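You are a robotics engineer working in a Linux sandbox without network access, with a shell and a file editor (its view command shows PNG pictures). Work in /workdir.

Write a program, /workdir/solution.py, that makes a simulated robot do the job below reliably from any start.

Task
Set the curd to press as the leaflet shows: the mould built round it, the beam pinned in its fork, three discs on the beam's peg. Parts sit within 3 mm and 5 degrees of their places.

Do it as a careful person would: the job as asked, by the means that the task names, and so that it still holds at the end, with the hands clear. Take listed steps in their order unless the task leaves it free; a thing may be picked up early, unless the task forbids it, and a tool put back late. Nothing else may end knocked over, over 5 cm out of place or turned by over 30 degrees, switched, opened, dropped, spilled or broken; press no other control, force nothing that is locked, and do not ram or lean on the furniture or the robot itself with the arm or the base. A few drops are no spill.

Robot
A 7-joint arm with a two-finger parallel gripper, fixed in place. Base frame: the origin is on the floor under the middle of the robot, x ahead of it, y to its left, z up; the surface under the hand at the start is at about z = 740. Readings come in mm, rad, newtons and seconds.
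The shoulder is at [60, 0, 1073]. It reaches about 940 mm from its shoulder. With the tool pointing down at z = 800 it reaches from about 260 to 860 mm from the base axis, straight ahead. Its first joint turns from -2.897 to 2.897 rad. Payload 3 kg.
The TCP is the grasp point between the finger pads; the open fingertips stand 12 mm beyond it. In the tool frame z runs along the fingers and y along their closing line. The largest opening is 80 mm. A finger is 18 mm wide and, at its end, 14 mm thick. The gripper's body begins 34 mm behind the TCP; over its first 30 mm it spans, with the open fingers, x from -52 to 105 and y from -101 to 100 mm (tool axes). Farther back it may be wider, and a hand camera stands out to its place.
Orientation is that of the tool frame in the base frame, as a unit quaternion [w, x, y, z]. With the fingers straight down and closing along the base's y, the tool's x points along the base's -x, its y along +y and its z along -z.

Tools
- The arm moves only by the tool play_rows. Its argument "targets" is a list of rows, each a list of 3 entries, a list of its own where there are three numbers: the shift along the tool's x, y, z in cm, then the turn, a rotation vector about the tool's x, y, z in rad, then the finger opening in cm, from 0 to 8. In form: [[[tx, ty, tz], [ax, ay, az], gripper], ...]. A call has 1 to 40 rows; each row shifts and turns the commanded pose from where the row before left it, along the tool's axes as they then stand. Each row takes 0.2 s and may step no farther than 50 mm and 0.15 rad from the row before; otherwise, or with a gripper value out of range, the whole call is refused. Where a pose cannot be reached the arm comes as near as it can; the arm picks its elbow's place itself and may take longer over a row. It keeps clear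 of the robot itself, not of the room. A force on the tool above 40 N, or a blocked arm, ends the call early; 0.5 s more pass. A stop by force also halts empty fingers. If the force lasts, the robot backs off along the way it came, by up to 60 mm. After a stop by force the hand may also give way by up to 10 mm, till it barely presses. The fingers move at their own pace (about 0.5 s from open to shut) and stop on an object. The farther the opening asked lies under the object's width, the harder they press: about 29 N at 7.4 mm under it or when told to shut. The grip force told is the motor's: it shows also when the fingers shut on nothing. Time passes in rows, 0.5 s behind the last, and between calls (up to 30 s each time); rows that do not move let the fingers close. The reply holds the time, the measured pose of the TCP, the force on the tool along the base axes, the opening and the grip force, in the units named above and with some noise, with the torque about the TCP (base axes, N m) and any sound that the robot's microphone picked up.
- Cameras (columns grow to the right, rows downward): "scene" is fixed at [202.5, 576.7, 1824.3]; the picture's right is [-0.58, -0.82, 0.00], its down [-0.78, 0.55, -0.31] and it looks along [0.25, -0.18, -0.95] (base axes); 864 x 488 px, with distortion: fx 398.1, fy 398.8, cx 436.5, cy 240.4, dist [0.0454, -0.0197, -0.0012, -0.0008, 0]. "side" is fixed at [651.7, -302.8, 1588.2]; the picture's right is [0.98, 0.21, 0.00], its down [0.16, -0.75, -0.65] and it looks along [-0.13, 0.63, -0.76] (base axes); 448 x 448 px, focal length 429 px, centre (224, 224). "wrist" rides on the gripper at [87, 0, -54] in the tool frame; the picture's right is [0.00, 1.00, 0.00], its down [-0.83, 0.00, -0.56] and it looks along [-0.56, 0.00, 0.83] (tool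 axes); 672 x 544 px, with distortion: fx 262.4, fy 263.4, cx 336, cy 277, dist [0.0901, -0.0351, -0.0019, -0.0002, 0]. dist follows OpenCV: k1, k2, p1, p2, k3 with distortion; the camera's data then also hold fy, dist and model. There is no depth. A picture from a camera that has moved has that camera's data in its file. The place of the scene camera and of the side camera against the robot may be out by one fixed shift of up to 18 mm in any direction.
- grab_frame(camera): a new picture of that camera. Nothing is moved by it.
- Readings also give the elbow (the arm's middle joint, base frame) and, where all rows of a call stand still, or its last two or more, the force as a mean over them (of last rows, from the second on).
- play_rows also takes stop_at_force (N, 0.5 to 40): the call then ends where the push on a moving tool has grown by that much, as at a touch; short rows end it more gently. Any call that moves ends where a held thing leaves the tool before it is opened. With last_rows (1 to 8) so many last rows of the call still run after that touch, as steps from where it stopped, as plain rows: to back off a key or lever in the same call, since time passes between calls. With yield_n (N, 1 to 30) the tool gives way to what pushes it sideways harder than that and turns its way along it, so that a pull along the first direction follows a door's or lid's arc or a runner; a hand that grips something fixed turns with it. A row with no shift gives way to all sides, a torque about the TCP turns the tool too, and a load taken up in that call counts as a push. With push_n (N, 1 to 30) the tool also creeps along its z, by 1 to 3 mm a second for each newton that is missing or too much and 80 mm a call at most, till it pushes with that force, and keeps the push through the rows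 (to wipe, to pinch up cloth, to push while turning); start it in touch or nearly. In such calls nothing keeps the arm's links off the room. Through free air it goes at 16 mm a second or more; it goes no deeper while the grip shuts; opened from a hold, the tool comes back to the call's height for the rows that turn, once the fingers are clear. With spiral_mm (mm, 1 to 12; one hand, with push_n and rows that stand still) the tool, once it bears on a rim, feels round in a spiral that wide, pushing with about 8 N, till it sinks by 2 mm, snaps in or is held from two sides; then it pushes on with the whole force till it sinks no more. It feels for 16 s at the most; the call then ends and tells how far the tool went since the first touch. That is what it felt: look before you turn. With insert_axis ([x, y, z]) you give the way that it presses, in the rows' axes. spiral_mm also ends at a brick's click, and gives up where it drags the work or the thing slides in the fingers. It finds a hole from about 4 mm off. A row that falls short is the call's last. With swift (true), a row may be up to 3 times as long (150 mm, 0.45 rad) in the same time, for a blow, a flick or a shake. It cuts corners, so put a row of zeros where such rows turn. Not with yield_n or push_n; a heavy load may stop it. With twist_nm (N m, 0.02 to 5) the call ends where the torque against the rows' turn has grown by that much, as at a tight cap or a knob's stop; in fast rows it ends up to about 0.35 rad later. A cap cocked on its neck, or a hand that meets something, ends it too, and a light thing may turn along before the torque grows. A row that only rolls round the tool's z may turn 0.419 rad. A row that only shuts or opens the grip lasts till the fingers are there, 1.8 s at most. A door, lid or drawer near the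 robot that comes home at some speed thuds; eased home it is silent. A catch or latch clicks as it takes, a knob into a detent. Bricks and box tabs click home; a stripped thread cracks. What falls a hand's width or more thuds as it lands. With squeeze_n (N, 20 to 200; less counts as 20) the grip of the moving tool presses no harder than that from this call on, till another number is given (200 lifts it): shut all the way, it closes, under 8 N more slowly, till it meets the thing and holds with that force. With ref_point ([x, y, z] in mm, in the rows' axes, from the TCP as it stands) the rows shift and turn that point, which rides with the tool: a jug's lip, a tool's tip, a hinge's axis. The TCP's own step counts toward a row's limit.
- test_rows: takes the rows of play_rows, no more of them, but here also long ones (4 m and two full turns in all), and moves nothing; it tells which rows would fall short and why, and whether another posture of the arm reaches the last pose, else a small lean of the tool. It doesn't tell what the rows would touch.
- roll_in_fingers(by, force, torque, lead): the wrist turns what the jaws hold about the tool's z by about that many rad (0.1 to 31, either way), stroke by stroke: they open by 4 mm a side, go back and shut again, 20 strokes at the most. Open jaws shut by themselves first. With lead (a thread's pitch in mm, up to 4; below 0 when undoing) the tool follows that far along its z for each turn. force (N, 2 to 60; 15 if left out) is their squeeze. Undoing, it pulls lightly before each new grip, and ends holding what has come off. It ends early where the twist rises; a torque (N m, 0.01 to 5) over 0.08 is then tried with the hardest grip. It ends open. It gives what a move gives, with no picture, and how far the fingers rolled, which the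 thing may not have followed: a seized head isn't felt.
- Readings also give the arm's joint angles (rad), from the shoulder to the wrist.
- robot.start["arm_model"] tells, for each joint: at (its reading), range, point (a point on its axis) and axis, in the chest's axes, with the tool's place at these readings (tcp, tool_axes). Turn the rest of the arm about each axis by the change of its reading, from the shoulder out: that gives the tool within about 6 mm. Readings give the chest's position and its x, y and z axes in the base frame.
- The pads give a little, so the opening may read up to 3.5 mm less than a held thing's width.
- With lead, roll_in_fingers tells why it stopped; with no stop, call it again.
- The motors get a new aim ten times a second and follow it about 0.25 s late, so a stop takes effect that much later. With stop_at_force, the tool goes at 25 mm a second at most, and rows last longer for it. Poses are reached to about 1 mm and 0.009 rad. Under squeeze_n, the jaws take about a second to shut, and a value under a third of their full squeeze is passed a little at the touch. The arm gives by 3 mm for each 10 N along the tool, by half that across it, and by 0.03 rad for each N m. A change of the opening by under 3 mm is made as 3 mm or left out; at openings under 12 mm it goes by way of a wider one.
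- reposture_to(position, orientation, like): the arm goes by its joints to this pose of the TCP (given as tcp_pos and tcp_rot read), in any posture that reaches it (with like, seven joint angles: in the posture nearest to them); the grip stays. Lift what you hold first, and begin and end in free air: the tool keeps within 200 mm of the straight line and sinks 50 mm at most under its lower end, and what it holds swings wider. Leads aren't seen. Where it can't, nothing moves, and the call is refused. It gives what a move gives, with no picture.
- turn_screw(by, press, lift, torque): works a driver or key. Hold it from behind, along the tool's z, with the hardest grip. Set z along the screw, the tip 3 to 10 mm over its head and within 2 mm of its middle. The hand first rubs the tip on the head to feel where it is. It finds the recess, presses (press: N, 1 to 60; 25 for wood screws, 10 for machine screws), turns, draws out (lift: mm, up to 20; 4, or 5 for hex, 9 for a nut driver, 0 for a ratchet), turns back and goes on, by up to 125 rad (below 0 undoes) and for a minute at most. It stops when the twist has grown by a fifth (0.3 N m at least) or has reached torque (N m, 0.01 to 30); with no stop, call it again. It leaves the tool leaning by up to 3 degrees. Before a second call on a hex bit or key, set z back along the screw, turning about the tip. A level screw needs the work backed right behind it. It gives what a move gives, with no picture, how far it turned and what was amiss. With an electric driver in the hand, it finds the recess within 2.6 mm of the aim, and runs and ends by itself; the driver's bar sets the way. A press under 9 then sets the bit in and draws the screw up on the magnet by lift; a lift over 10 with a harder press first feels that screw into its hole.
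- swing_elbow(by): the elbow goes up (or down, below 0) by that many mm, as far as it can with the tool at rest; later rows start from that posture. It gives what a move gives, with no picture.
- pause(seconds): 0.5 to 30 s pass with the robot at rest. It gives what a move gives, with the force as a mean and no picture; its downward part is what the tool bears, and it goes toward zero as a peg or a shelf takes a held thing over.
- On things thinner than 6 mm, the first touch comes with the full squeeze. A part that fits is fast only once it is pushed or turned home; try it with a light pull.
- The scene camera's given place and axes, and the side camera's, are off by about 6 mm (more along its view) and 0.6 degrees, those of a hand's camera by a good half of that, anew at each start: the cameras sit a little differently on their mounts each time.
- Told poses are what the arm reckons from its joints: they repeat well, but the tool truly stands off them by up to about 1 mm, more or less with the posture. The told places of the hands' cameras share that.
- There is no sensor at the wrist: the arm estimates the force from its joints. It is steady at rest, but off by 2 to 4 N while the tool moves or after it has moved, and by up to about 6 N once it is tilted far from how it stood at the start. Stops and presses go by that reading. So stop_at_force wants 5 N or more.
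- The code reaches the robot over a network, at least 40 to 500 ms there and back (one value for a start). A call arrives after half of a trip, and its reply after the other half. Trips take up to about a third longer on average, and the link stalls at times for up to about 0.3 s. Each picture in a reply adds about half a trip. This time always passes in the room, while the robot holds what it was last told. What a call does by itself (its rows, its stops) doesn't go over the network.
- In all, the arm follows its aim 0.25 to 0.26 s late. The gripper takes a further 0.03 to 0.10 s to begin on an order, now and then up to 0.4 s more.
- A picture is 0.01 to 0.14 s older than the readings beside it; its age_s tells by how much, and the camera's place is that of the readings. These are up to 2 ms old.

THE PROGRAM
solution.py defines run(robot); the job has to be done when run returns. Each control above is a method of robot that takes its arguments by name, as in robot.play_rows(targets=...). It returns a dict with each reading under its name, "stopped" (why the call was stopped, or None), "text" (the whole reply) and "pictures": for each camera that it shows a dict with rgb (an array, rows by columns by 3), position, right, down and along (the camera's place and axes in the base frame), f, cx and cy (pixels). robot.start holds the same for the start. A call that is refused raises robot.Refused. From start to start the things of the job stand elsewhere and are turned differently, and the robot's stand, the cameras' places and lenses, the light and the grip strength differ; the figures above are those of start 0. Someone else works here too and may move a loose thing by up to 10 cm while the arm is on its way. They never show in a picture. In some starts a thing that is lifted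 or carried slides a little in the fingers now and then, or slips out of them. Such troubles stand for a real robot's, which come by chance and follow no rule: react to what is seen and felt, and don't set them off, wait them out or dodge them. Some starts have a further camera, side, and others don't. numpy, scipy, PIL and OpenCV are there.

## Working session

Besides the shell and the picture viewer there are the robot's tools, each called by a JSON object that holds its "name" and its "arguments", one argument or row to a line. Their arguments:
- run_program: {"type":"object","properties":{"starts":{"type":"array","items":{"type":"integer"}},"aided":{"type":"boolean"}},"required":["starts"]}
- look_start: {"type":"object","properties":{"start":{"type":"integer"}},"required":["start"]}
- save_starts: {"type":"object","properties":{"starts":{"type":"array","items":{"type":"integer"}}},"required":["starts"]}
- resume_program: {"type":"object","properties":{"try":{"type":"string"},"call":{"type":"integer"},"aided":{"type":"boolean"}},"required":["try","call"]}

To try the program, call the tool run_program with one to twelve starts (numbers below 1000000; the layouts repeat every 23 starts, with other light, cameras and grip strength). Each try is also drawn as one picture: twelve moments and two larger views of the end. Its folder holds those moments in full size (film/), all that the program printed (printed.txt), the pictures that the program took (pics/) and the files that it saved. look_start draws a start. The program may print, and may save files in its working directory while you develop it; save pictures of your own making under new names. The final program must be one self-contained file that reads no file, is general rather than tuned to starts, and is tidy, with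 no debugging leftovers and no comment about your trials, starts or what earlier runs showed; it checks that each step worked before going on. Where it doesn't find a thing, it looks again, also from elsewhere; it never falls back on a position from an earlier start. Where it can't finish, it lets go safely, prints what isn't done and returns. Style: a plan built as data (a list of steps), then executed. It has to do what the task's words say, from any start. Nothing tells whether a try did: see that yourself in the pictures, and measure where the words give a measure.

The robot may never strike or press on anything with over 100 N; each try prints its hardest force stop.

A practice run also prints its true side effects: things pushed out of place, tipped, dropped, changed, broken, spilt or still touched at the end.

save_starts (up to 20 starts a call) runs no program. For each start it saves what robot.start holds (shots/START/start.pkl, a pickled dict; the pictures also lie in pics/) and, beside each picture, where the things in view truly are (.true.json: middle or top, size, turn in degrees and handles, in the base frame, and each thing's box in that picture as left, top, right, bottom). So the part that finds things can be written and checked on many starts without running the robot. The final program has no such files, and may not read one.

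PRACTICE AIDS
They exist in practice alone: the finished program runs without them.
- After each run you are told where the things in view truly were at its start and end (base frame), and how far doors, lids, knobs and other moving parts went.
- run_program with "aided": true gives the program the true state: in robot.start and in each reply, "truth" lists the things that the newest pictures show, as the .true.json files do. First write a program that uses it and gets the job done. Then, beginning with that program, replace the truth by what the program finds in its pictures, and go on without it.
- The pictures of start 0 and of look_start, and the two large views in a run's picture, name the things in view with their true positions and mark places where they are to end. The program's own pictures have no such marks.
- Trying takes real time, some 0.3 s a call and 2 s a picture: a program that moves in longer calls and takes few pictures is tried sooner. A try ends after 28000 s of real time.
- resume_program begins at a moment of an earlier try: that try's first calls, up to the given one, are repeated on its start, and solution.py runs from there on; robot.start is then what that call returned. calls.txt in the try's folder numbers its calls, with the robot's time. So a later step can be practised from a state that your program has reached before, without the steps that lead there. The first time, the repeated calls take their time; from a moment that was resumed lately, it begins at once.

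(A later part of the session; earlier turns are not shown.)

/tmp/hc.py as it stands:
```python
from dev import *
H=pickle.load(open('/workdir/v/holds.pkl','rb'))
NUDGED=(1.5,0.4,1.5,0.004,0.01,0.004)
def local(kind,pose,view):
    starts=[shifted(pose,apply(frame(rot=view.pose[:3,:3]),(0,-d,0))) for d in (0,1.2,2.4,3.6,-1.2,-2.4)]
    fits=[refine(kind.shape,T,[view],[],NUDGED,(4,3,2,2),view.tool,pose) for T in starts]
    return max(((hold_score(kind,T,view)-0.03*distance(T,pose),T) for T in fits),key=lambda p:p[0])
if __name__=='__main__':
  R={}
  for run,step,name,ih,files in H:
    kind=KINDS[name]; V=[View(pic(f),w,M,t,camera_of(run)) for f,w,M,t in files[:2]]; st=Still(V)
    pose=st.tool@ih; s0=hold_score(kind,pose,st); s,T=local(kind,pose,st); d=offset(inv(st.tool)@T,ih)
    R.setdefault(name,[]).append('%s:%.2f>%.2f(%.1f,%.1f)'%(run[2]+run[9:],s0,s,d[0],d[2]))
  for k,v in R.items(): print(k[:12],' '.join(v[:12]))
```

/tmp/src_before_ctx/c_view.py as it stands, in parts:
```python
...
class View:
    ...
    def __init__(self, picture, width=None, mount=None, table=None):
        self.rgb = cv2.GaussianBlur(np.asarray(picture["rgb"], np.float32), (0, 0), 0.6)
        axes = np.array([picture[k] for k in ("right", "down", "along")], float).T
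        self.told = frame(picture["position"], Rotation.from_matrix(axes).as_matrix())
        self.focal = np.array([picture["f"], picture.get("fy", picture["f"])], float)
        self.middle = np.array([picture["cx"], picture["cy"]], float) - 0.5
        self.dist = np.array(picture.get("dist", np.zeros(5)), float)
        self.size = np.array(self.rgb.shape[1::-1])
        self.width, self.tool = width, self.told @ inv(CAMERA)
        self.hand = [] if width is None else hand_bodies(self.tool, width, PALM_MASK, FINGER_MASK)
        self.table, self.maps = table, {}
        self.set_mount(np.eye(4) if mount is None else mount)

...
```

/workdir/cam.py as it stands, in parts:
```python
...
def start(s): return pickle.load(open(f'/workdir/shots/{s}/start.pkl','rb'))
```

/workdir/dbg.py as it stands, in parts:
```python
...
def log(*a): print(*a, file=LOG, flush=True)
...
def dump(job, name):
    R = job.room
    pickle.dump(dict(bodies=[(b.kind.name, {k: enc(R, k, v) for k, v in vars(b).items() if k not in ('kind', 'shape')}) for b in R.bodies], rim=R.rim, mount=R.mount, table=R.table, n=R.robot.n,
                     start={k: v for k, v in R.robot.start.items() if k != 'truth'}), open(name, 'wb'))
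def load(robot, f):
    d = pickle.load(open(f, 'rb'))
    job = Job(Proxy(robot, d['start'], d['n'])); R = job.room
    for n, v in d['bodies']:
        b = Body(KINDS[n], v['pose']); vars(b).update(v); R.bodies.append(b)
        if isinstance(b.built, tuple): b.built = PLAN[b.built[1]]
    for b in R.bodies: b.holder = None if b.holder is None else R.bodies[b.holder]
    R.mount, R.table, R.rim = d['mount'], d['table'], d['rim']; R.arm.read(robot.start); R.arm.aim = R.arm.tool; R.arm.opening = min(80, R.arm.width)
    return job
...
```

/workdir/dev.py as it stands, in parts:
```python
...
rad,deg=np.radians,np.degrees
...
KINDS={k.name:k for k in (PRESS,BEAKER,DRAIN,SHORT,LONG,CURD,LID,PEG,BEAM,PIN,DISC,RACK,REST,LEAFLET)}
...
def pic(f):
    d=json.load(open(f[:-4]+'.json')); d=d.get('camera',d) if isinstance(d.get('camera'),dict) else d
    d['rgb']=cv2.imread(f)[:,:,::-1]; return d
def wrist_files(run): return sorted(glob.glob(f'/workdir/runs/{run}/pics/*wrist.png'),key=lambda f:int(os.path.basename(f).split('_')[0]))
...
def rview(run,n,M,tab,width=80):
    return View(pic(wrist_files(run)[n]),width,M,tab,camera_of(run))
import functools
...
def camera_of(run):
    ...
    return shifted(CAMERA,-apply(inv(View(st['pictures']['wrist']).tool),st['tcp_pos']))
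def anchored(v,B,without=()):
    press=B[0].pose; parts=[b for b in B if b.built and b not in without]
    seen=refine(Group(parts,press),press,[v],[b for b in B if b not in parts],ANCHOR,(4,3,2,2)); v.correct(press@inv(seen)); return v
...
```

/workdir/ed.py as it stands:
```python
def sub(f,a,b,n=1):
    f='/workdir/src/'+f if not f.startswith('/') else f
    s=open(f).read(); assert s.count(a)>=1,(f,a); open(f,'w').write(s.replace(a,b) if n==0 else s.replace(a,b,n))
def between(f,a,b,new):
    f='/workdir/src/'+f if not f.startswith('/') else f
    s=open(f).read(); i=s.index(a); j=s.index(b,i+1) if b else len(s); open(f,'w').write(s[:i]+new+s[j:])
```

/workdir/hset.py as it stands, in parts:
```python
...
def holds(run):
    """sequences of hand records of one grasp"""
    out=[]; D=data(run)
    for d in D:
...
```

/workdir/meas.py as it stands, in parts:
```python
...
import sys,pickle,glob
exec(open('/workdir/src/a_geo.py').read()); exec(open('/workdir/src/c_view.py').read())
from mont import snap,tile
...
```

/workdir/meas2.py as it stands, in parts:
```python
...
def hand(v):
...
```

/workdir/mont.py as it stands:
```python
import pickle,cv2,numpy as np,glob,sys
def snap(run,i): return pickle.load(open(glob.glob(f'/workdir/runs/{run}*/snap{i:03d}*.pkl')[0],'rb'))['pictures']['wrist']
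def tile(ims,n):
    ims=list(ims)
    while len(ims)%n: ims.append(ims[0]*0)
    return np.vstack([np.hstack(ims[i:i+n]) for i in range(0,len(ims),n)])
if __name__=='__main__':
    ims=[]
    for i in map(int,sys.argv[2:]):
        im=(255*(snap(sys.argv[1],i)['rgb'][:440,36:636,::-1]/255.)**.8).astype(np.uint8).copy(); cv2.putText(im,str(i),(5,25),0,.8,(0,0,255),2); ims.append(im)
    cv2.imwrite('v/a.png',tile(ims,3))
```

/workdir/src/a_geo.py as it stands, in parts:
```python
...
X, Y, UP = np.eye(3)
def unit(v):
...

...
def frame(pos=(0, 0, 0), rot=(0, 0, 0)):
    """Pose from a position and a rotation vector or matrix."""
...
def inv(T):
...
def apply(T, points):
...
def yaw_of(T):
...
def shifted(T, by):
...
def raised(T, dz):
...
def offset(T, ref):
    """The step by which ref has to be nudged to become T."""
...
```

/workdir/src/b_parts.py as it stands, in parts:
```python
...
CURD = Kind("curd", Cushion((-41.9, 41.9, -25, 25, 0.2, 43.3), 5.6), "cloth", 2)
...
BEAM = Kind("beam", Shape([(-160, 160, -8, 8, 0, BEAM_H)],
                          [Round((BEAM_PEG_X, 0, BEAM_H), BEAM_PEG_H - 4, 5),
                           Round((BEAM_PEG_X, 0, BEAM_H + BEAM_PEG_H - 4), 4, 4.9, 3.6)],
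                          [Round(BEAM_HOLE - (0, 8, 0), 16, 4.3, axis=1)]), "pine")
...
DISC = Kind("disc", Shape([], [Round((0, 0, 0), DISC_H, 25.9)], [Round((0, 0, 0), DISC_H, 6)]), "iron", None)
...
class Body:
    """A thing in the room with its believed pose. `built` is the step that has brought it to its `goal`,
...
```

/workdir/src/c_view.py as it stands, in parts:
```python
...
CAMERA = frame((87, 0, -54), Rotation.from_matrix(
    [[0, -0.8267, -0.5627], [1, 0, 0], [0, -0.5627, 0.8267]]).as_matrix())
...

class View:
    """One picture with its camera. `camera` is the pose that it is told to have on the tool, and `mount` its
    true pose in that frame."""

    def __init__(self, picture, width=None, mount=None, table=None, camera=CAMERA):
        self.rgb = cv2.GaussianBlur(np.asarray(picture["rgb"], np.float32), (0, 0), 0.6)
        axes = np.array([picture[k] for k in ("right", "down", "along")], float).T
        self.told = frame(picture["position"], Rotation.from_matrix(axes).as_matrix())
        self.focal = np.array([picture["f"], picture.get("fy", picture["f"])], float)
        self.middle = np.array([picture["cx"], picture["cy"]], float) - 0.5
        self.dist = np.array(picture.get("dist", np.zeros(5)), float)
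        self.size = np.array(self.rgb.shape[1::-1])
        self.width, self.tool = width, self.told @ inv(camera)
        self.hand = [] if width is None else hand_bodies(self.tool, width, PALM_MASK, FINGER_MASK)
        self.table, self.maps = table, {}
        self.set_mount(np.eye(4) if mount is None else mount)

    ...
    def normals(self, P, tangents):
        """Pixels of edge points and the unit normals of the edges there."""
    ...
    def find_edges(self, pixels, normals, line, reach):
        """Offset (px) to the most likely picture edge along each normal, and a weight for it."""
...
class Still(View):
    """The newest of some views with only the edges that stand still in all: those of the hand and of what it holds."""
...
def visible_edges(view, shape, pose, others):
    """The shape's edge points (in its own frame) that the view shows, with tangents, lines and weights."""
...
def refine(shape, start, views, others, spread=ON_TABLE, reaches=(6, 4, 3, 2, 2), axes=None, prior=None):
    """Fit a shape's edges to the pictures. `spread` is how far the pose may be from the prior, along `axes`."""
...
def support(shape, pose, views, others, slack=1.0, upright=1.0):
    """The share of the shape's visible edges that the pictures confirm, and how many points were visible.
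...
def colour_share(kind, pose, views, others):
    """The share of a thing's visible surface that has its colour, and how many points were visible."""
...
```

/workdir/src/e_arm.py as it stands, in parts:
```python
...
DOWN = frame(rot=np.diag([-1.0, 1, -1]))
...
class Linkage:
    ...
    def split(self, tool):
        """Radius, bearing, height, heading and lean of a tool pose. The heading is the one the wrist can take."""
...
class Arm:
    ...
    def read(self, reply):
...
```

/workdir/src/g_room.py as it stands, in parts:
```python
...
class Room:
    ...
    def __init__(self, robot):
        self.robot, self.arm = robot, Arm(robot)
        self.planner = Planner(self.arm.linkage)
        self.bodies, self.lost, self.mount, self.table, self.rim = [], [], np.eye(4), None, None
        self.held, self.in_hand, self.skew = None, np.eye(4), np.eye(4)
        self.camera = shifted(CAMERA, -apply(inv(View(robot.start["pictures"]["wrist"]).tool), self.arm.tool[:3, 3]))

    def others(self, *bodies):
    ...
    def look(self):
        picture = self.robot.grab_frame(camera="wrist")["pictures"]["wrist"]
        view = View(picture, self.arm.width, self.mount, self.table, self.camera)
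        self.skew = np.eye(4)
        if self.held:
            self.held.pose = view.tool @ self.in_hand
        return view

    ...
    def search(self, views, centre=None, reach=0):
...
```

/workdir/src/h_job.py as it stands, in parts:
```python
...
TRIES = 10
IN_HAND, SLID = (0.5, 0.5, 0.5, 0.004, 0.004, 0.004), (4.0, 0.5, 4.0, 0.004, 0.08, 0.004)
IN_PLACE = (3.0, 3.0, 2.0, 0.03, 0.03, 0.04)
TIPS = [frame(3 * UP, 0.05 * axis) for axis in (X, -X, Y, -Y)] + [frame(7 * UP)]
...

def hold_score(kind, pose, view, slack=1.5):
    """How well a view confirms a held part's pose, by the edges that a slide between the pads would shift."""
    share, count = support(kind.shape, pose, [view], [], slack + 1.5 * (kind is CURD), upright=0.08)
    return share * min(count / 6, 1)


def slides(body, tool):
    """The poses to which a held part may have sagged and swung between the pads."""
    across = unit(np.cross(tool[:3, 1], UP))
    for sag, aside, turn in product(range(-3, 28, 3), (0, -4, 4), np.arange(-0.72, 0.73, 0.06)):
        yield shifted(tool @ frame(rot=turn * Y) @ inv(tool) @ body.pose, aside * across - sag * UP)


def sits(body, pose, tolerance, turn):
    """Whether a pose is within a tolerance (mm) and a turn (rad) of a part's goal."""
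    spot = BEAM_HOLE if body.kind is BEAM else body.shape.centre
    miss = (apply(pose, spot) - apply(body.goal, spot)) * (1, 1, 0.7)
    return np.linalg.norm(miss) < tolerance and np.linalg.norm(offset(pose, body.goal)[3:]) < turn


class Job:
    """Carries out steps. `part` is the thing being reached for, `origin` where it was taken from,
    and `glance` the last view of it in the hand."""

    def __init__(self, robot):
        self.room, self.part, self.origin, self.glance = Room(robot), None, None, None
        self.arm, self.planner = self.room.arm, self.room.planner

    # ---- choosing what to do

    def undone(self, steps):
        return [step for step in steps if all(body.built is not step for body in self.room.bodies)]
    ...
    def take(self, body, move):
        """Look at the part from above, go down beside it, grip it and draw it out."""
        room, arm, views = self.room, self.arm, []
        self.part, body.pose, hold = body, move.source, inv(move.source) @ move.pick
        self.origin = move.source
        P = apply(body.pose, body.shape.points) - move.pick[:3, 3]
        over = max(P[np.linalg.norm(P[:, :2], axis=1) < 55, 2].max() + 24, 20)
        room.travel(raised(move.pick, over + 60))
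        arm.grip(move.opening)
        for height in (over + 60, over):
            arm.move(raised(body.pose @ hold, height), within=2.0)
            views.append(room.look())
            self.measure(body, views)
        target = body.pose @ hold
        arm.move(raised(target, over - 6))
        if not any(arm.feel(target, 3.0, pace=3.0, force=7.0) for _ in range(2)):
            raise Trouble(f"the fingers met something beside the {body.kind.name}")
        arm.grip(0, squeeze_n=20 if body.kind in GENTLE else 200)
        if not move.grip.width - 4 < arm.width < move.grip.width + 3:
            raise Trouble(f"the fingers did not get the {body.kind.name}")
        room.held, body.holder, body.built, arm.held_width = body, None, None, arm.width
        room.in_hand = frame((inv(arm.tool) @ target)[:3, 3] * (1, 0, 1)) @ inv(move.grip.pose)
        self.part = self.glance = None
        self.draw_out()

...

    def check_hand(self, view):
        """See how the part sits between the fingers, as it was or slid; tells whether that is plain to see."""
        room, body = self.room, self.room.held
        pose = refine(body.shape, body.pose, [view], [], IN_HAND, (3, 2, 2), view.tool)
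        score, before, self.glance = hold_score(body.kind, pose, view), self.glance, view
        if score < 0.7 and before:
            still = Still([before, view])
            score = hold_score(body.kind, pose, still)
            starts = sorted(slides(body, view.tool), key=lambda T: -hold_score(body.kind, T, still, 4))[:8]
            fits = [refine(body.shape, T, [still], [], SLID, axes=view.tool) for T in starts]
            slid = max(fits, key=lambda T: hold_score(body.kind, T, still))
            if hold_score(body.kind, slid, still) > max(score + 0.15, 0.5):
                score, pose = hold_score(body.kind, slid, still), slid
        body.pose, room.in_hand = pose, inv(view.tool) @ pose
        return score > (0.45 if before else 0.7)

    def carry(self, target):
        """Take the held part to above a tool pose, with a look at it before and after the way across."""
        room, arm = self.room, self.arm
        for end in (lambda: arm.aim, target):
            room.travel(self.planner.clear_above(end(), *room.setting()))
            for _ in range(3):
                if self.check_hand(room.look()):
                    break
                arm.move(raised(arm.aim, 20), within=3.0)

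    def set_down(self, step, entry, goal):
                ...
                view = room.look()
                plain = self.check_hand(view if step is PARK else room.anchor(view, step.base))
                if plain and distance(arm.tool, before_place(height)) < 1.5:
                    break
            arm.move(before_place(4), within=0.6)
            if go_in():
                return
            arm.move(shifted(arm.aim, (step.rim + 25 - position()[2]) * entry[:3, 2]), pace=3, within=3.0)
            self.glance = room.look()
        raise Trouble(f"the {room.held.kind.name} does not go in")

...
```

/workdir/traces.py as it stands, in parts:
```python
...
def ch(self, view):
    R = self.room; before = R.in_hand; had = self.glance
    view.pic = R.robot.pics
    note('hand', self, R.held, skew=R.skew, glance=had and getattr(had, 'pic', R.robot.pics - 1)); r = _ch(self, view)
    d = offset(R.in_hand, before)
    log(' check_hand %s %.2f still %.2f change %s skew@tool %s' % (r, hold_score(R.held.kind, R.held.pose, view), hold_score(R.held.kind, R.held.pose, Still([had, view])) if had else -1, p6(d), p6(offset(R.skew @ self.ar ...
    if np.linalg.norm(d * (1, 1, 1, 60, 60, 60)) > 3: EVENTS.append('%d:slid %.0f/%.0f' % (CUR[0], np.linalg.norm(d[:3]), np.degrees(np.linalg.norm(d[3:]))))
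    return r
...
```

```bash
cd /workdir && cat > /tmp/a.py <<'EOF'
from dev import *
import re
for run in ('021_start5','022_start9','022_start16','018_start20','021_start10'):
    L=open(f'runs/{run}/log.txt').read().split('\n'); F=wrist_files(run); last=None; W=[];T=[];P=[]
    for l in L:
        m=re.search(r'-> \[([^\]]*)\] F',l)
        if m: last=np.array(m.group(1).split(),float)
        m=re.search(r'picture (\d+)',l)
        if m and len(W)<150:
            d=json.load(open(F[int(m.group(1))][:-4]+'.json')); d=d.get('camera',d) if isinstance(d.get('camera'),dict) else d
            told=frame(d['position'],np.array([d[k] for k in('right','down','along')]).T); tool=told@inv(CAMERA)
            W.append(tool[:3,3]-last); T.append(tool[:3,:3].T@W[-1]); P.append(np.r_[last,deg(yaw_of(tool@DOWN))])
    W,T,P=map(np.array,(W,T,P))
    print(run,'world',W.mean(0).round(2),W.std(0).round(2),'tool',T.mean(0).round(2),T.std(0).round(2))
    if run=='022_start9':
        for i in range(0,40,3): print('    ',P[i].round(),W[i].round(1),T[i].round(1))
EOF
./py /tmp/a.py
```

```text
021_start5 world [1.19 0.84 0.34] [0.28 0.26 0.18] tool [-0.8  -0.26 -0.27] [0.97 0.78 0.29]
022_start9 world [0.82 0.97 0.18] [0.25 0.25 0.21] tool [-0.97  0.13 -0.21] [0.54 0.69 0.26]
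     [ 645.  -67. 1062.   -6.] [1.1 1.1 0.6] [-0.8  1.2 -0.8]
     [ 312.  533. 1063.   65.] [ 1.   1.1 -0.1] [-1.4 -0.4 -0.3]
     [ 287.  578. 1046.  155.] [ 0.8  1.1 -0.3] [ 0.  -1.3  0.4]
     [ 680.  -29. 1045.   84.] [ 0.8  0.8 -0. ] [-0.7 -0.7 -0.5]
     [460. 280. 973.  35.] [ 0.9  1.2 -0. ] [-1.4  0.4 -0.2]
     [657. 346. 808.  30.] [1.  1.  0.2] [-1.3  0.4 -0.2]
     [470. 222. 867.  30.] [0.9 0.8 0.6] [-1.2  0.3 -0.6]
     [482. 194. 869. 114.] [ 0.4  1.1 -0.2] [-0.8 -0.9  0.3]
     [399. 617. 789.  59.] [0.7 1.2 0. ] [-1.4  0.  -0.2]
     [535. 362. 862. -45.] [0.8 0.5 0.3] [-0.2  0.9 -0.4]
     [541. 253. 909. 117.] [0.2 1.1 0.2] [-0.9 -0.7 -0.1]
     [269. 431. 837.  54.] [0.7 1.  0.1] [-1.1  0.1 -0.6]
     [526. 348. 920.  45.] [0.7 0.7 0.1] [-0.9  0.  -0.6]
     [517. 297. 935. 122.] [0.7 1.  0.6] [-0.6 -1.2 -0.5]
022_start16 world [-0.68  0.72  0.14] [0.3  0.21 0.21] tool [-0.37  0.59 -0.08] [0.65 0.44 0.27]
018_start20 world [-0.18 -0.94  0.29] [0.31 0.22 0.21] tool [ 0.31 -0.07 -0.27] [0.47 0.85 0.28]
021_start10 world [ 0.87 -0.46  0.08] [0.27 0.27 0.22] tool [0.05 0.16 0.01] [0.64 0.81 0.29]
```

```bash
cd /workdir && ./py - <<'EOF'
from ed import *
sub('c_view.py','''    """One picture with its camera. `camera` is the pose that it is told to have on the tool, and `mount` its
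    true pose in that frame."""

    def __init__(self, picture, width=None, mount=None, table=None, camera=CAMERA):''','''    """One picture with its camera. `mount` is the camera's true pose in the frame it is told to have,
    and `slip` is how far its told place is from where the arm's readings put it."""

    def __init__(self, picture, width=None, mount=None, table=None, slip=(0, 0, 0)):''')
sub('c_view.py','self.told @ inv(camera)','self.told @ inv(CAMERA)')
sub('c_view.py','''        axes = np.array([picture[k] for k in ("right", "down", "along")], float).T
        self.told = frame(picture["position"], Rotation.from_matrix(axes).as_matrix())
''','''        self.told = shifted(told_pose(picture), np.negative(bias))
''')
sub('c_view.py','slip','bias',0)
sub('c_view.py','''class View:''','''def told_pose(picture):
    axes = np.array([picture[k] for k in ("right", "down", "along")], float).T
    return frame(picture["position"], Rotation.from_matrix(axes).as_matrix())


class View:''')
sub('g_room.py','''        view = View(picture, self.arm.width, self.mount, self.table, self.camera)
''','''        self.biases.append((told_pose(picture) @ inv(CAMERA) - self.arm.tool)[:3, 3])
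        view = View(picture, self.arm.width, self.mount, self.table, np.median(self.biases, axis=0))
''')
sub('g_room.py','''        self.held, self.in_hand, self.skew = None, np.eye(4), np.eye(4)
        self.camera = shifted(CAMERA, -apply(inv(View(robot.start["pictures"]["wrist"]).tool), self.arm.tool[:3, 3]))
''','''        self.held, self.in_hand, self.skew, self.biases = None, np.eye(4), np.eye(4), []
''')
between('/workdir/dev.py','    return View(pic(wrist_files(run)[n]),width,M,tab,camera_of(run))','def anchored','''    return View(pic(wrist_files(run)[n]),width,M,tab,bias_of(run) if run>='023' else (0,0,0))
import functools,re
@functools.cache
def bias_of(run):
    F=wrist_files(run); W=[]; last=None
    for l in open(f'/workdir/runs/{run}/log.txt'):
        m=re.search(r'-> \\[([^\\]]*)\\] F',l)
        if m: last=np.array(m.group(1).split(),float)
        m=re.search(r'picture (\\d+)',l)
        if m and last is not None and len(W)<60: W.append((told_pose(json.load(open(F[int(m.group(1))][:-4]+'.json')))@inv(CAMERA))[:3,3]-last)
    return np.median(W,0)
''')
sub('/workdir/dbg.py',"rim=R.rim, mount","rim=R.rim, biases=R.biases, mount")
sub('/workdir/dbg.py',"R.mount, R.table, R.rim = d['mount']","R.biases = d.get('biases', []); R.mount, R.table, R.rim = d['mount']")
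EOF
cat > /tmp/a.py <<'EOF'
from dev import *
print(bias_of('021_start5'))
EOF
./py /tmp/a.py; grep -n "bias" src/*.py
```

```text
[1.24562003 0.75591398 0.32602974]
src/c_view.py:49:    and `bias` is how far its told place is from where the arm's readings put it."""
src/c_view.py:51:    def __init__(self, picture, width=None, mount=None, table=None, bias=(0, 0, 0)):
src/c_view.py:53:        self.told = shifted(told_pose(picture), np.negative(bias))
src/g_room.py:36:        self.held, self.in_hand, self.skew, self.biases = None, np.eye(4), np.eye(4), []
src/g_room.py:53:        self.biases.append((told_pose(picture) @ inv(CAMERA) - self.arm.tool)[:3, 3])
src/g_room.py:54:        view = View(picture, self.arm.width, self.mount, self.table, np.median(self.biases, axis=0))
```

```bash
cd /workdir && sed -i 's/View(pic(f),w,M,t,camera_of(run)) for/View(pic(f),w,M,t) for/' /tmp/hc.py && cat > /tmp/hd.py <<'EOF'
from dev import *
sys.path.insert(0,'/tmp'); from hc import local,H
def feats(kind,T,v):
    sl=1.5+1.5*(kind is CURD); out=[]
    P,tg,line,w=visible_edges(v,kind.shape,T,[])
    if len(P)<4: return np.zeros(6)
    px,n=v.normals(apply(T,P),tg@T[:3,:3].T); m,tr=v.find_edges(px,n,line,int(sl)+1); ok=np.minimum(2*tr,1)*(np.abs(m)<sl)
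    h=np.abs(n[:,1]); cs=colour_share(kind,T,[v],[])
    return np.array([(w*h*ok).sum(),(w*h).sum(),(w*(1-h)*ok).sum(),(w*(1-h)).sum(),cs[0],cs[1]])
def cands(kind,pose,st):
    b=Body(kind,pose)
    starts=sorted(slides(b,st.tool),key=lambda T:-hold_score(kind,T,st,4))[:12]
    return [local(kind,pose,st)[1]]+[refine(kind.shape,T,[st],[],SLID,axes=st.tool) for T in starts]
part=int(sys.argv[1]); out=[]; rng=np.random.default_rng(part)
for run,step,name,ih,files in H[part::2]:
    kind=KINDS[name]; V=[View(pic(f),w,M,t) for f,w,M,t in files[:2]]; st=Still(V)
    true=local(kind,st.tool@ih,st)[1]
    for k in range(3):
        if k==0: pose=st.tool@ih
        else:
            sag=rng.uniform(4,22); turn=rng.uniform(-.4,.4)*(k==2)
            pose=st.tool@frame(rot=-turn*Y)@inv(st.tool)@raised(true,sag)
        C=cands(kind,pose,st); c=kind.shape.centre
        def d(a,b): return np.linalg.norm(apply(a,c)-apply(b,c)),deg(np.linalg.norm(offset(a,b)[3:]))
        out.append((run,step,name,k,[(feats(kind,T,st),d(T,pose),d(T,true)) for T in C],feats(kind,true,st)))
pickle.dump(out,open(f'/tmp/hd{part}.pkl','wb'))
EOF
(./py /tmp/hd.py 0 > /tmp/hd0.txt 2>&1 &); time timeout 560 ./py /tmp/hd.py 1; sleep 5; ls -la /tmp/hd*.pkl; cat /tmp/hd0.txt
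```

```text
-rw-r--r-- 1 agent agent 248866 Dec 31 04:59 /tmp/hd0.pkl
-rw-r--r-- 1 agent agent 242281 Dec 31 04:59 /tmp/hd1.pkl
real	2m31.153s
user	2m29.925s
sys	0m0.151s
```

```bash
cd /workdir && cat > /tmp/he.py <<'EOF'
import pickle,numpy as np,itertools
D=pickle.load(open('/tmp/hd0.pkl','rb'))+pickle.load(open('/tmp/hd1.pkl','rb'))
def sc(f,up,n0,col):
    tot=f[1]+up*f[3]; s=(f[0]+up*f[2])/(tot+n0)
    return s+col*f[4]
def ev(up,n0,col,margin,pen,enough,show=False):
    fp=bad=miss=ok=unf=0
    for run,step,name,k,C,tf in D:
        S=[sc(f,up,n0,col)-(i>0)*(margin+pen*(d[0]+.7*d[1])) for i,(f,d,t) in enumerate(C)]
        i=0 if sc(C[0][0],up,n0,0)>enough else int(np.argmax(S)); t=C[i][2]; good=t[0]<2.5 and t[1]<4
        found=any(c[2][0]<2.5 and c[2][1]<4 for c in C)
        if k==0: fp+=not good
        elif good: ok+=1
        elif not found: unf+=1
        elif i==0: miss+=1
        else: bad+=1
        if show and not good: print(run[2]+run[9:],step,name[:10],k,'i',i,'err %.1f %.0f'%t,'score %.2f local %.2f true %.2f'%(sc(C[i][0],up,n0,0),sc(C[0][0],up,n0,0),sc(tf,up,n0,0)),'found' if found else '')
    return fp,ok,miss,bad,unf
R=[(ev(*p),p) for p in itertools.product((.08,.25,.5,1),(1,3,8),(0,.3),(0.03,.08,.15),(0,.002,.005),(.7,.8,2))]
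R.sort(key=lambda r:4*r[0][0]-r[0][1])
for r in R[:8]: print(r)
print(ev(.08,1,0,.15,0,.7)); ev(*R[0][1],show=True)
EOF
./py /tmp/he.py
```

```text
((0, 121, 2, 23, 4), (0.25, 8, 0.3, 0.15, 0.005, 0.7))
((0, 121, 2, 23, 4), (0.25, 8, 0.3, 0.15, 0.005, 0.8))
((0, 121, 2, 23, 4), (0.25, 8, 0.3, 0.15, 0.005, 2))
((0, 119, 2, 25, 4), (0.5, 8, 0.3, 0.15, 0.002, 0.7))
((0, 119, 4, 23, 4), (0.5, 8, 0.3, 0.15, 0.005, 0.8))
((0, 119, 4, 23, 4), (0.5, 8, 0.3, 0.15, 0.005, 2))
((0, 118, 3, 25, 4), (0.5, 3, 0.3, 0.15, 0.005, 0.7))
((0, 118, 5, 23, 4), (0.5, 8, 0.3, 0.15, 0.005, 0.7))
(2, 105, 0, 41, 4)
812 11 disc 1 i 1 err 0.7 5 score 0.89 local 0.35 true 0.80 found
813 9 beam 1 i 8 err 4.4 0 score 0.66 local 0.26 true 0.66 found
813 9 beam 2 i 3 err 4.0 0 score 0.66 local 0.15 true 0.66 found
819 11 disc 1 i 10 err 0.7 5 score 0.89 local 0.32 true 0.75 found
819 11 disc 2 i 7 err 0.6 5 score 0.90 local 0.32 true 0.75 found
820 9 beam 2 i 10 err 3.9 1 score 0.66 local 0.40 true 0.61 found
15 11 disc 1 i 4 err 0.7 4 score 0.90 local 0.41 true 0.80 found
15 11 disc 2 i 2 err 0.7 5 score 0.89 local 0.32 true 0.80 found
812 9 beam 1 i 4 err 3.9 0 score 0.71 local 0.23 true 0.66 found
812 9 beam 2 i 11 err 4.6 0 score 0.73 local 0.12 true 0.66 found
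815 5 long board 2 i 0 err 8.5 2 score 0.51 local 0.51 true 0.77 
815 13 disc 2 i 2 err 0.6 5 score 0.89 local 0.46 true 0.79 found
819 6 long board 2 i 12 err 7.9 8 score 0.59 local 0.35 true 0.78 found
819 9 beam 1 i 3 err 4.2 0 score 0.72 local 0.26 true 0.72 found
15 2 short boar 1 i 2 err 3.2 3 score 0.83 local 0.46 true 0.76 found
15 6 long board 2 i 0 err 19.8 1 score 0.20 local 0.20 true 0.74 
110 3 short boar 1 i 0 err 17.6 0 score 0.55 local 0.55 true 0.69 found
110 3 short boar 2 i 0 err 11.8 18 score 0.48 local 0.48 true 0.69 found
110 9 beam 1 i 5 err 3.8 0 score 0.73 local 0.09 true 0.72 found
110 9 beam 2 i 2 err 3.9 0 score 0.73 local 0.28 true 0.72 found
110 11 disc 1 i 1 err 0.9 5 score 0.90 local 0.28 true 0.72 found
110 11 disc 2 i 9 err 0.8 5 score 0.90 local 0.21 true 0.72 found
216 3 short boar 1 i 6 err 1.5 5 score 0.69 local 0.32 true 0.60 found
216 5 long board 1 i 0 err 18.6 0 score 0.15 local 0.15 true 0.56 
216 11 disc 1 i 11 err 0.5 5 score 0.59 local 0.34 true 0.45 found
216 11 disc 2 i 1 err 1.2 5 score 0.60 local 0.19 true 0.45 found
29 5 long board 2 i 1 err 5.0 5 score 0.55 local 0.23 true 0.77 
29 9 beam 1 i 3 err 2.8 1 score 0.71 local 0.48 true 0.71 found
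29 9 beam 2 i 5 err 3.7 2 score 0.70 local 0.22 true 0.71 found
```

```bash
cd /workdir && ./py - <<'EOF'
from ed import *
between('h_job.py','def hold_score(','def sits(','''def hold_score(kind, pose, view, slack=1.5):
    """How well a view confirms a held part's pose, mostly by the edges that a slide between the pads would shift."""
    share, count = support(kind.shape, pose, [view], [], slack + 1.5 * (kind is CURD), upright=0.25)
    return share * count / (count + 8) + 0.3 * colour_share(kind, pose, [view], [])[0]


def slides(pose, tool):
    """The poses to which a held part may have sagged and swung between the pads."""
    across = unit(np.cross(tool[:3, 1], UP))
    for sag, aside, turn in product(range(-3, 28, 3), (0, -4, 4), np.arange(-0.72, 0.73, 0.06)):
        yield shifted(tool @ frame(rot=turn * Y) @ inv(tool) @ pose, aside * across - sag * UP)


def seat_in_hand(kind, pose, view, far):
    """(score, pose) of a held part: as it was, crept a little or, if `far`, slid. The less it moved, the likelier."""
    def worth(fit):
        moved = np.linalg.norm(apply(fit - pose, kind.shape.centre)) + 40 * np.linalg.norm(offset(fit, pose)[3:])
        return hold_score(kind, fit, view) - min(0.03 * moved, 0.15 + 0.005 * moved)

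    best = refine(kind.shape, pose, [view], [], IN_HAND, (3, 2, 2), view.tool)
    if hold_score(kind, best, view) < PLAIN:
        starts = [shifted(pose, by * view.pose[:3, 1]) for by in (-3.6, -2.4, -1.2, 0, 1.2, 2.4)]
        best = max([best] + [refine(kind.shape, T, [view], [], CREPT, (4, 3, 2, 2), view.tool, pose) for T in starts],
                   key=worth)
    if far and hold_score(kind, best, view) < PLAIN:
        starts = sorted(slides(pose, view.tool), key=lambda T: -hold_score(kind, T, view, 4))[:12]
        best = max([best] + [refine(kind.shape, T, [view], [], SLID, axes=view.tool) for T in starts], key=worth)
    return hold_score(kind, best, view), best


''')
sub('h_job.py','''IN_HAND, SLID = (0.5, 0.5, 0.5, 0.004, 0.004, 0.004), (4.0, 0.5, 4.0, 0.004, 0.08, 0.004)
''','''PLAIN = 0.75
IN_HAND = (0.4, 0.4, 0.4, 0.004, 0.004, 0.004)
CREPT = (1.5, 0.4, 1.5, 0.004, 0.01, 0.004)
SLID = (4.0, 0.5, 4.0, 0.004, 0.08, 0.004)
''')
between('h_job.py','    def check_hand(self, view):','    def carry(','''    def check_hand(self, view):
        """See how the part sits between the fingers; tells whether that is plain, or as plain as it gets."""
        room, body = self.room, self.room.held
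        (before, clarity), (score, pose) = self.glance, seat_in_hand(body.kind, body.pose, view, False)
        if score < PLAIN and before:
            score, pose = seat_in_hand(body.kind, body.pose, Still([before, view]), True)
        body.pose, room.in_hand, self.glance = pose, inv(view.tool) @ pose, (view, score)
        return score > min(PLAIN, clarity - 0.1)

''')
sub('h_job.py','        self.part = self.glance = None\n','        self.part, self.glance = None, (None, 1.0)\n')
sub('h_job.py','            self.glance = room.look()\n','            self.glance = (room.look(), 1.0)\n')
sub('h_job.py','and `glance` the last view of it in the hand."""','and `glance` the last view of it in the hand with how plain that was."""')
sub('/workdir/traces.py','had = self.glance','had = self.glance[0]')
sub('/workdir/traces.py',"hold_score(R.held.kind, R.held.pose, Still([had, view])) if had else -1","self.glance[1]")
EOF
cat > /tmp/hf.py <<'EOF'
from dev import *
H=pickle.load(open('/workdir/v/holds.pkl','rb'))
part=int(sys.argv[1]); rng=np.random.default_rng(part); res={0:[],1:[],2:[]}; t0=time.time(); first=0
for run,step,name,ih,files in H[part::2]:
    kind=KINDS[name]; V=[View(pic(f),w,M,t) for f,w,M,t in files[:2]]; st=Still(V); c=kind.shape.centre
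    true=seat_in_hand(kind,st.tool@ih,st,False)[1]; first+=seat_in_hand(kind,V[0].tool@ih,V[0],False)[0]>PLAIN
    for k in range(3):
        pose=st.tool@ih if k==0 else st.tool@frame(rot=-rng.uniform(-.4,.4)*(k==2)*Y)@inv(st.tool)@raised(true,rng.uniform(4,22))
        s,T=seat_in_hand(kind,pose,V[1],False); how='1'
        if s<PLAIN: s,T=seat_in_hand(kind,pose,st,True); how='S'
        e=np.linalg.norm(apply(T-true,c)),deg(np.linalg.norm(offset(T,true)[3:])); good=e[0]<2.5+2.2*(kind is BEAM) and e[1]<4+2*(kind is DISC); res[k].append(good)
        if not good: print(run[2]+run[9:],step,name[:8],k,how,'%.2f err %.1f %.0f'%(s,*e))
print({k:(sum(v),len(v)) for k,v in res.items()},'plain at first',first,time.time()-t0)
EOF
(./py /tmp/hf.py 0 > /tmp/hd0.txt 2>&1 &); timeout 560 ./py /tmp/hf.py 1; sleep 15; cat /tmp/hd0.txt
```

```text
819 12 disc 2 1 0.79 err 4.4 1
820 5 long boa 2 1 0.82 err 4.6 2
15 2 short bo 1 S 1.12 err 2.6 0
15 8 pressing 1 1 0.78 err 2.8 0
110 3 short bo 1 1 0.85 err 21.5 0
110 3 short bo 2 1 0.77 err 14.9 15
110 6 long boa 1 1 0.81 err 8.4 0
216 1 drain bo 1 1 0.76 err 12.7 0
216 1 drain bo 2 1 0.79 err 8.8 5
216 3 short bo 2 S 0.97 err 1.5 5
216 5 long boa 1 S 0.84 err 3.1 0
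216 5 long boa 2 S 0.84 err 3.7 1
{0: (np.int64(37), 37), 1: (np.int64(31), 37), 2: (np.int64(31), 37)} plain at first 37 128.7095742225647
812 11 disc 2 1 0.78 err 4.3 15
819 4 curd 1 1 0.77 err 6.2 0
820 3 short bo 2 S 1.03 err 2.6 5
820 7 pressing 1 1 0.80 err 9.7 0
820 7 pressing 2 1 0.75 err 9.4 4
820 9 beam 1 S 0.89 err 4.8 1
15 1 drain bo 1 1 0.81 err 18.7 0
15 1 drain bo 2 1 0.76 err 14.4 13
15 3 short bo 1 1 0.84 err 3.6 0
15 3 short bo 2 S 0.91 err 2.2 7
15 11 disc 1 1 0.76 err 5.9 0
110 2 short bo 1 S 0.96 err 1.9 6
29 2 short bo 1 S 0.84 err 5.9 0
29 2 short bo 2 S 0.92 err 3.9 7
29 4 curd 1 S 1.02 err 3.3 6
29 6 long boa 2 1 0.76 err 15.6 21
{0: (np.int64(38), 38), 1: (np.int64(29), 38), 2: (np.int64(31), 38)} plain at first 38 127.55212473869324
```

```bash
cd /workdir && ls && wc -l src/*.py && cat mk.sh build.sh lg.sh && ls runs | tail -20
```

```text
base.py
build.sh
cam.py
collect.py
cstat.py
dbg.py
dev.py
ed.py
hset.py
leaf.py
lg.sh
meas.pkl
meas.py
meas2.pkl
meas2.py
mk.sh
mont.py
pics
py
runs
shots
solution.py
src
start0
t_find.py
t_map.py
t_plan.py
t_seq.py
t_state.py
t_stops.py
tr.py
traces.py
v
   237 src/a_geo.py
   123 src/b_parts.py
   264 src/c_view.py
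   269 src/d_find.py
   175 src/e_arm.py
   243 src/f_plan.py
   218 src/g_room.py
   477 src/h_job.py
  2006 total
#!/bin/sh
# usage: mk.sh [run step [laststep]]  -> dev build
cd /workdir
if [ -n "$1" ] && [ "$1" != "-" ]; then echo "CFG['resume']=('/workdir/runs/$1/state$2.pkl',$2)" > /tmp/cfg.py; python3 -c "import pickle;print('call',pickle.load(open('/workdir/runs/$1/state$2.pkl','rb'))['n'])"; else : > /tmp/cfg.py; fi
[ -n "$3" ] && echo "CFG['steps']=$3" >> /tmp/cfg.py
./build.sh dbg.py traces.py /tmp/cfg.py
#!/bin/sh
cd /workdir; cat src/[a-h]_*.py $@ > solution.py; python3 -c "import ast;ast.parse(open('solution.py').read())" && wc -l solution.py
#!/bin/sh
# lg.sh run fromstep tostep [raw]
f=/workdir/runs/$1/log.txt
sed -n "/^STEP $2 /,/^STEP $3 /p" $f | if [ -z "$4" ]; then grep -v '^   #' | grep -v '>measure\|>set_down\|>let_go\|>inspect\|clamp' | awk '/feel False/{n++; if(n<=3||n%10==0)print; next}{n=0;print}'; else sed "s/{'stop_at_force': \([0-9]*\)[.0]*}/S\1/; s/stopped in row/stop/"; fi | cut -c1-${W:-150}
017_start14
017_start4
017_start9
018_start12
018_start13
018_start15
018_start19
018_start20
018_start9
019_start2
019_start3
019_start6
019_start7
019_start8
020_start5
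021_start10
021_start16
021_start5
022_start16
022_start9
```

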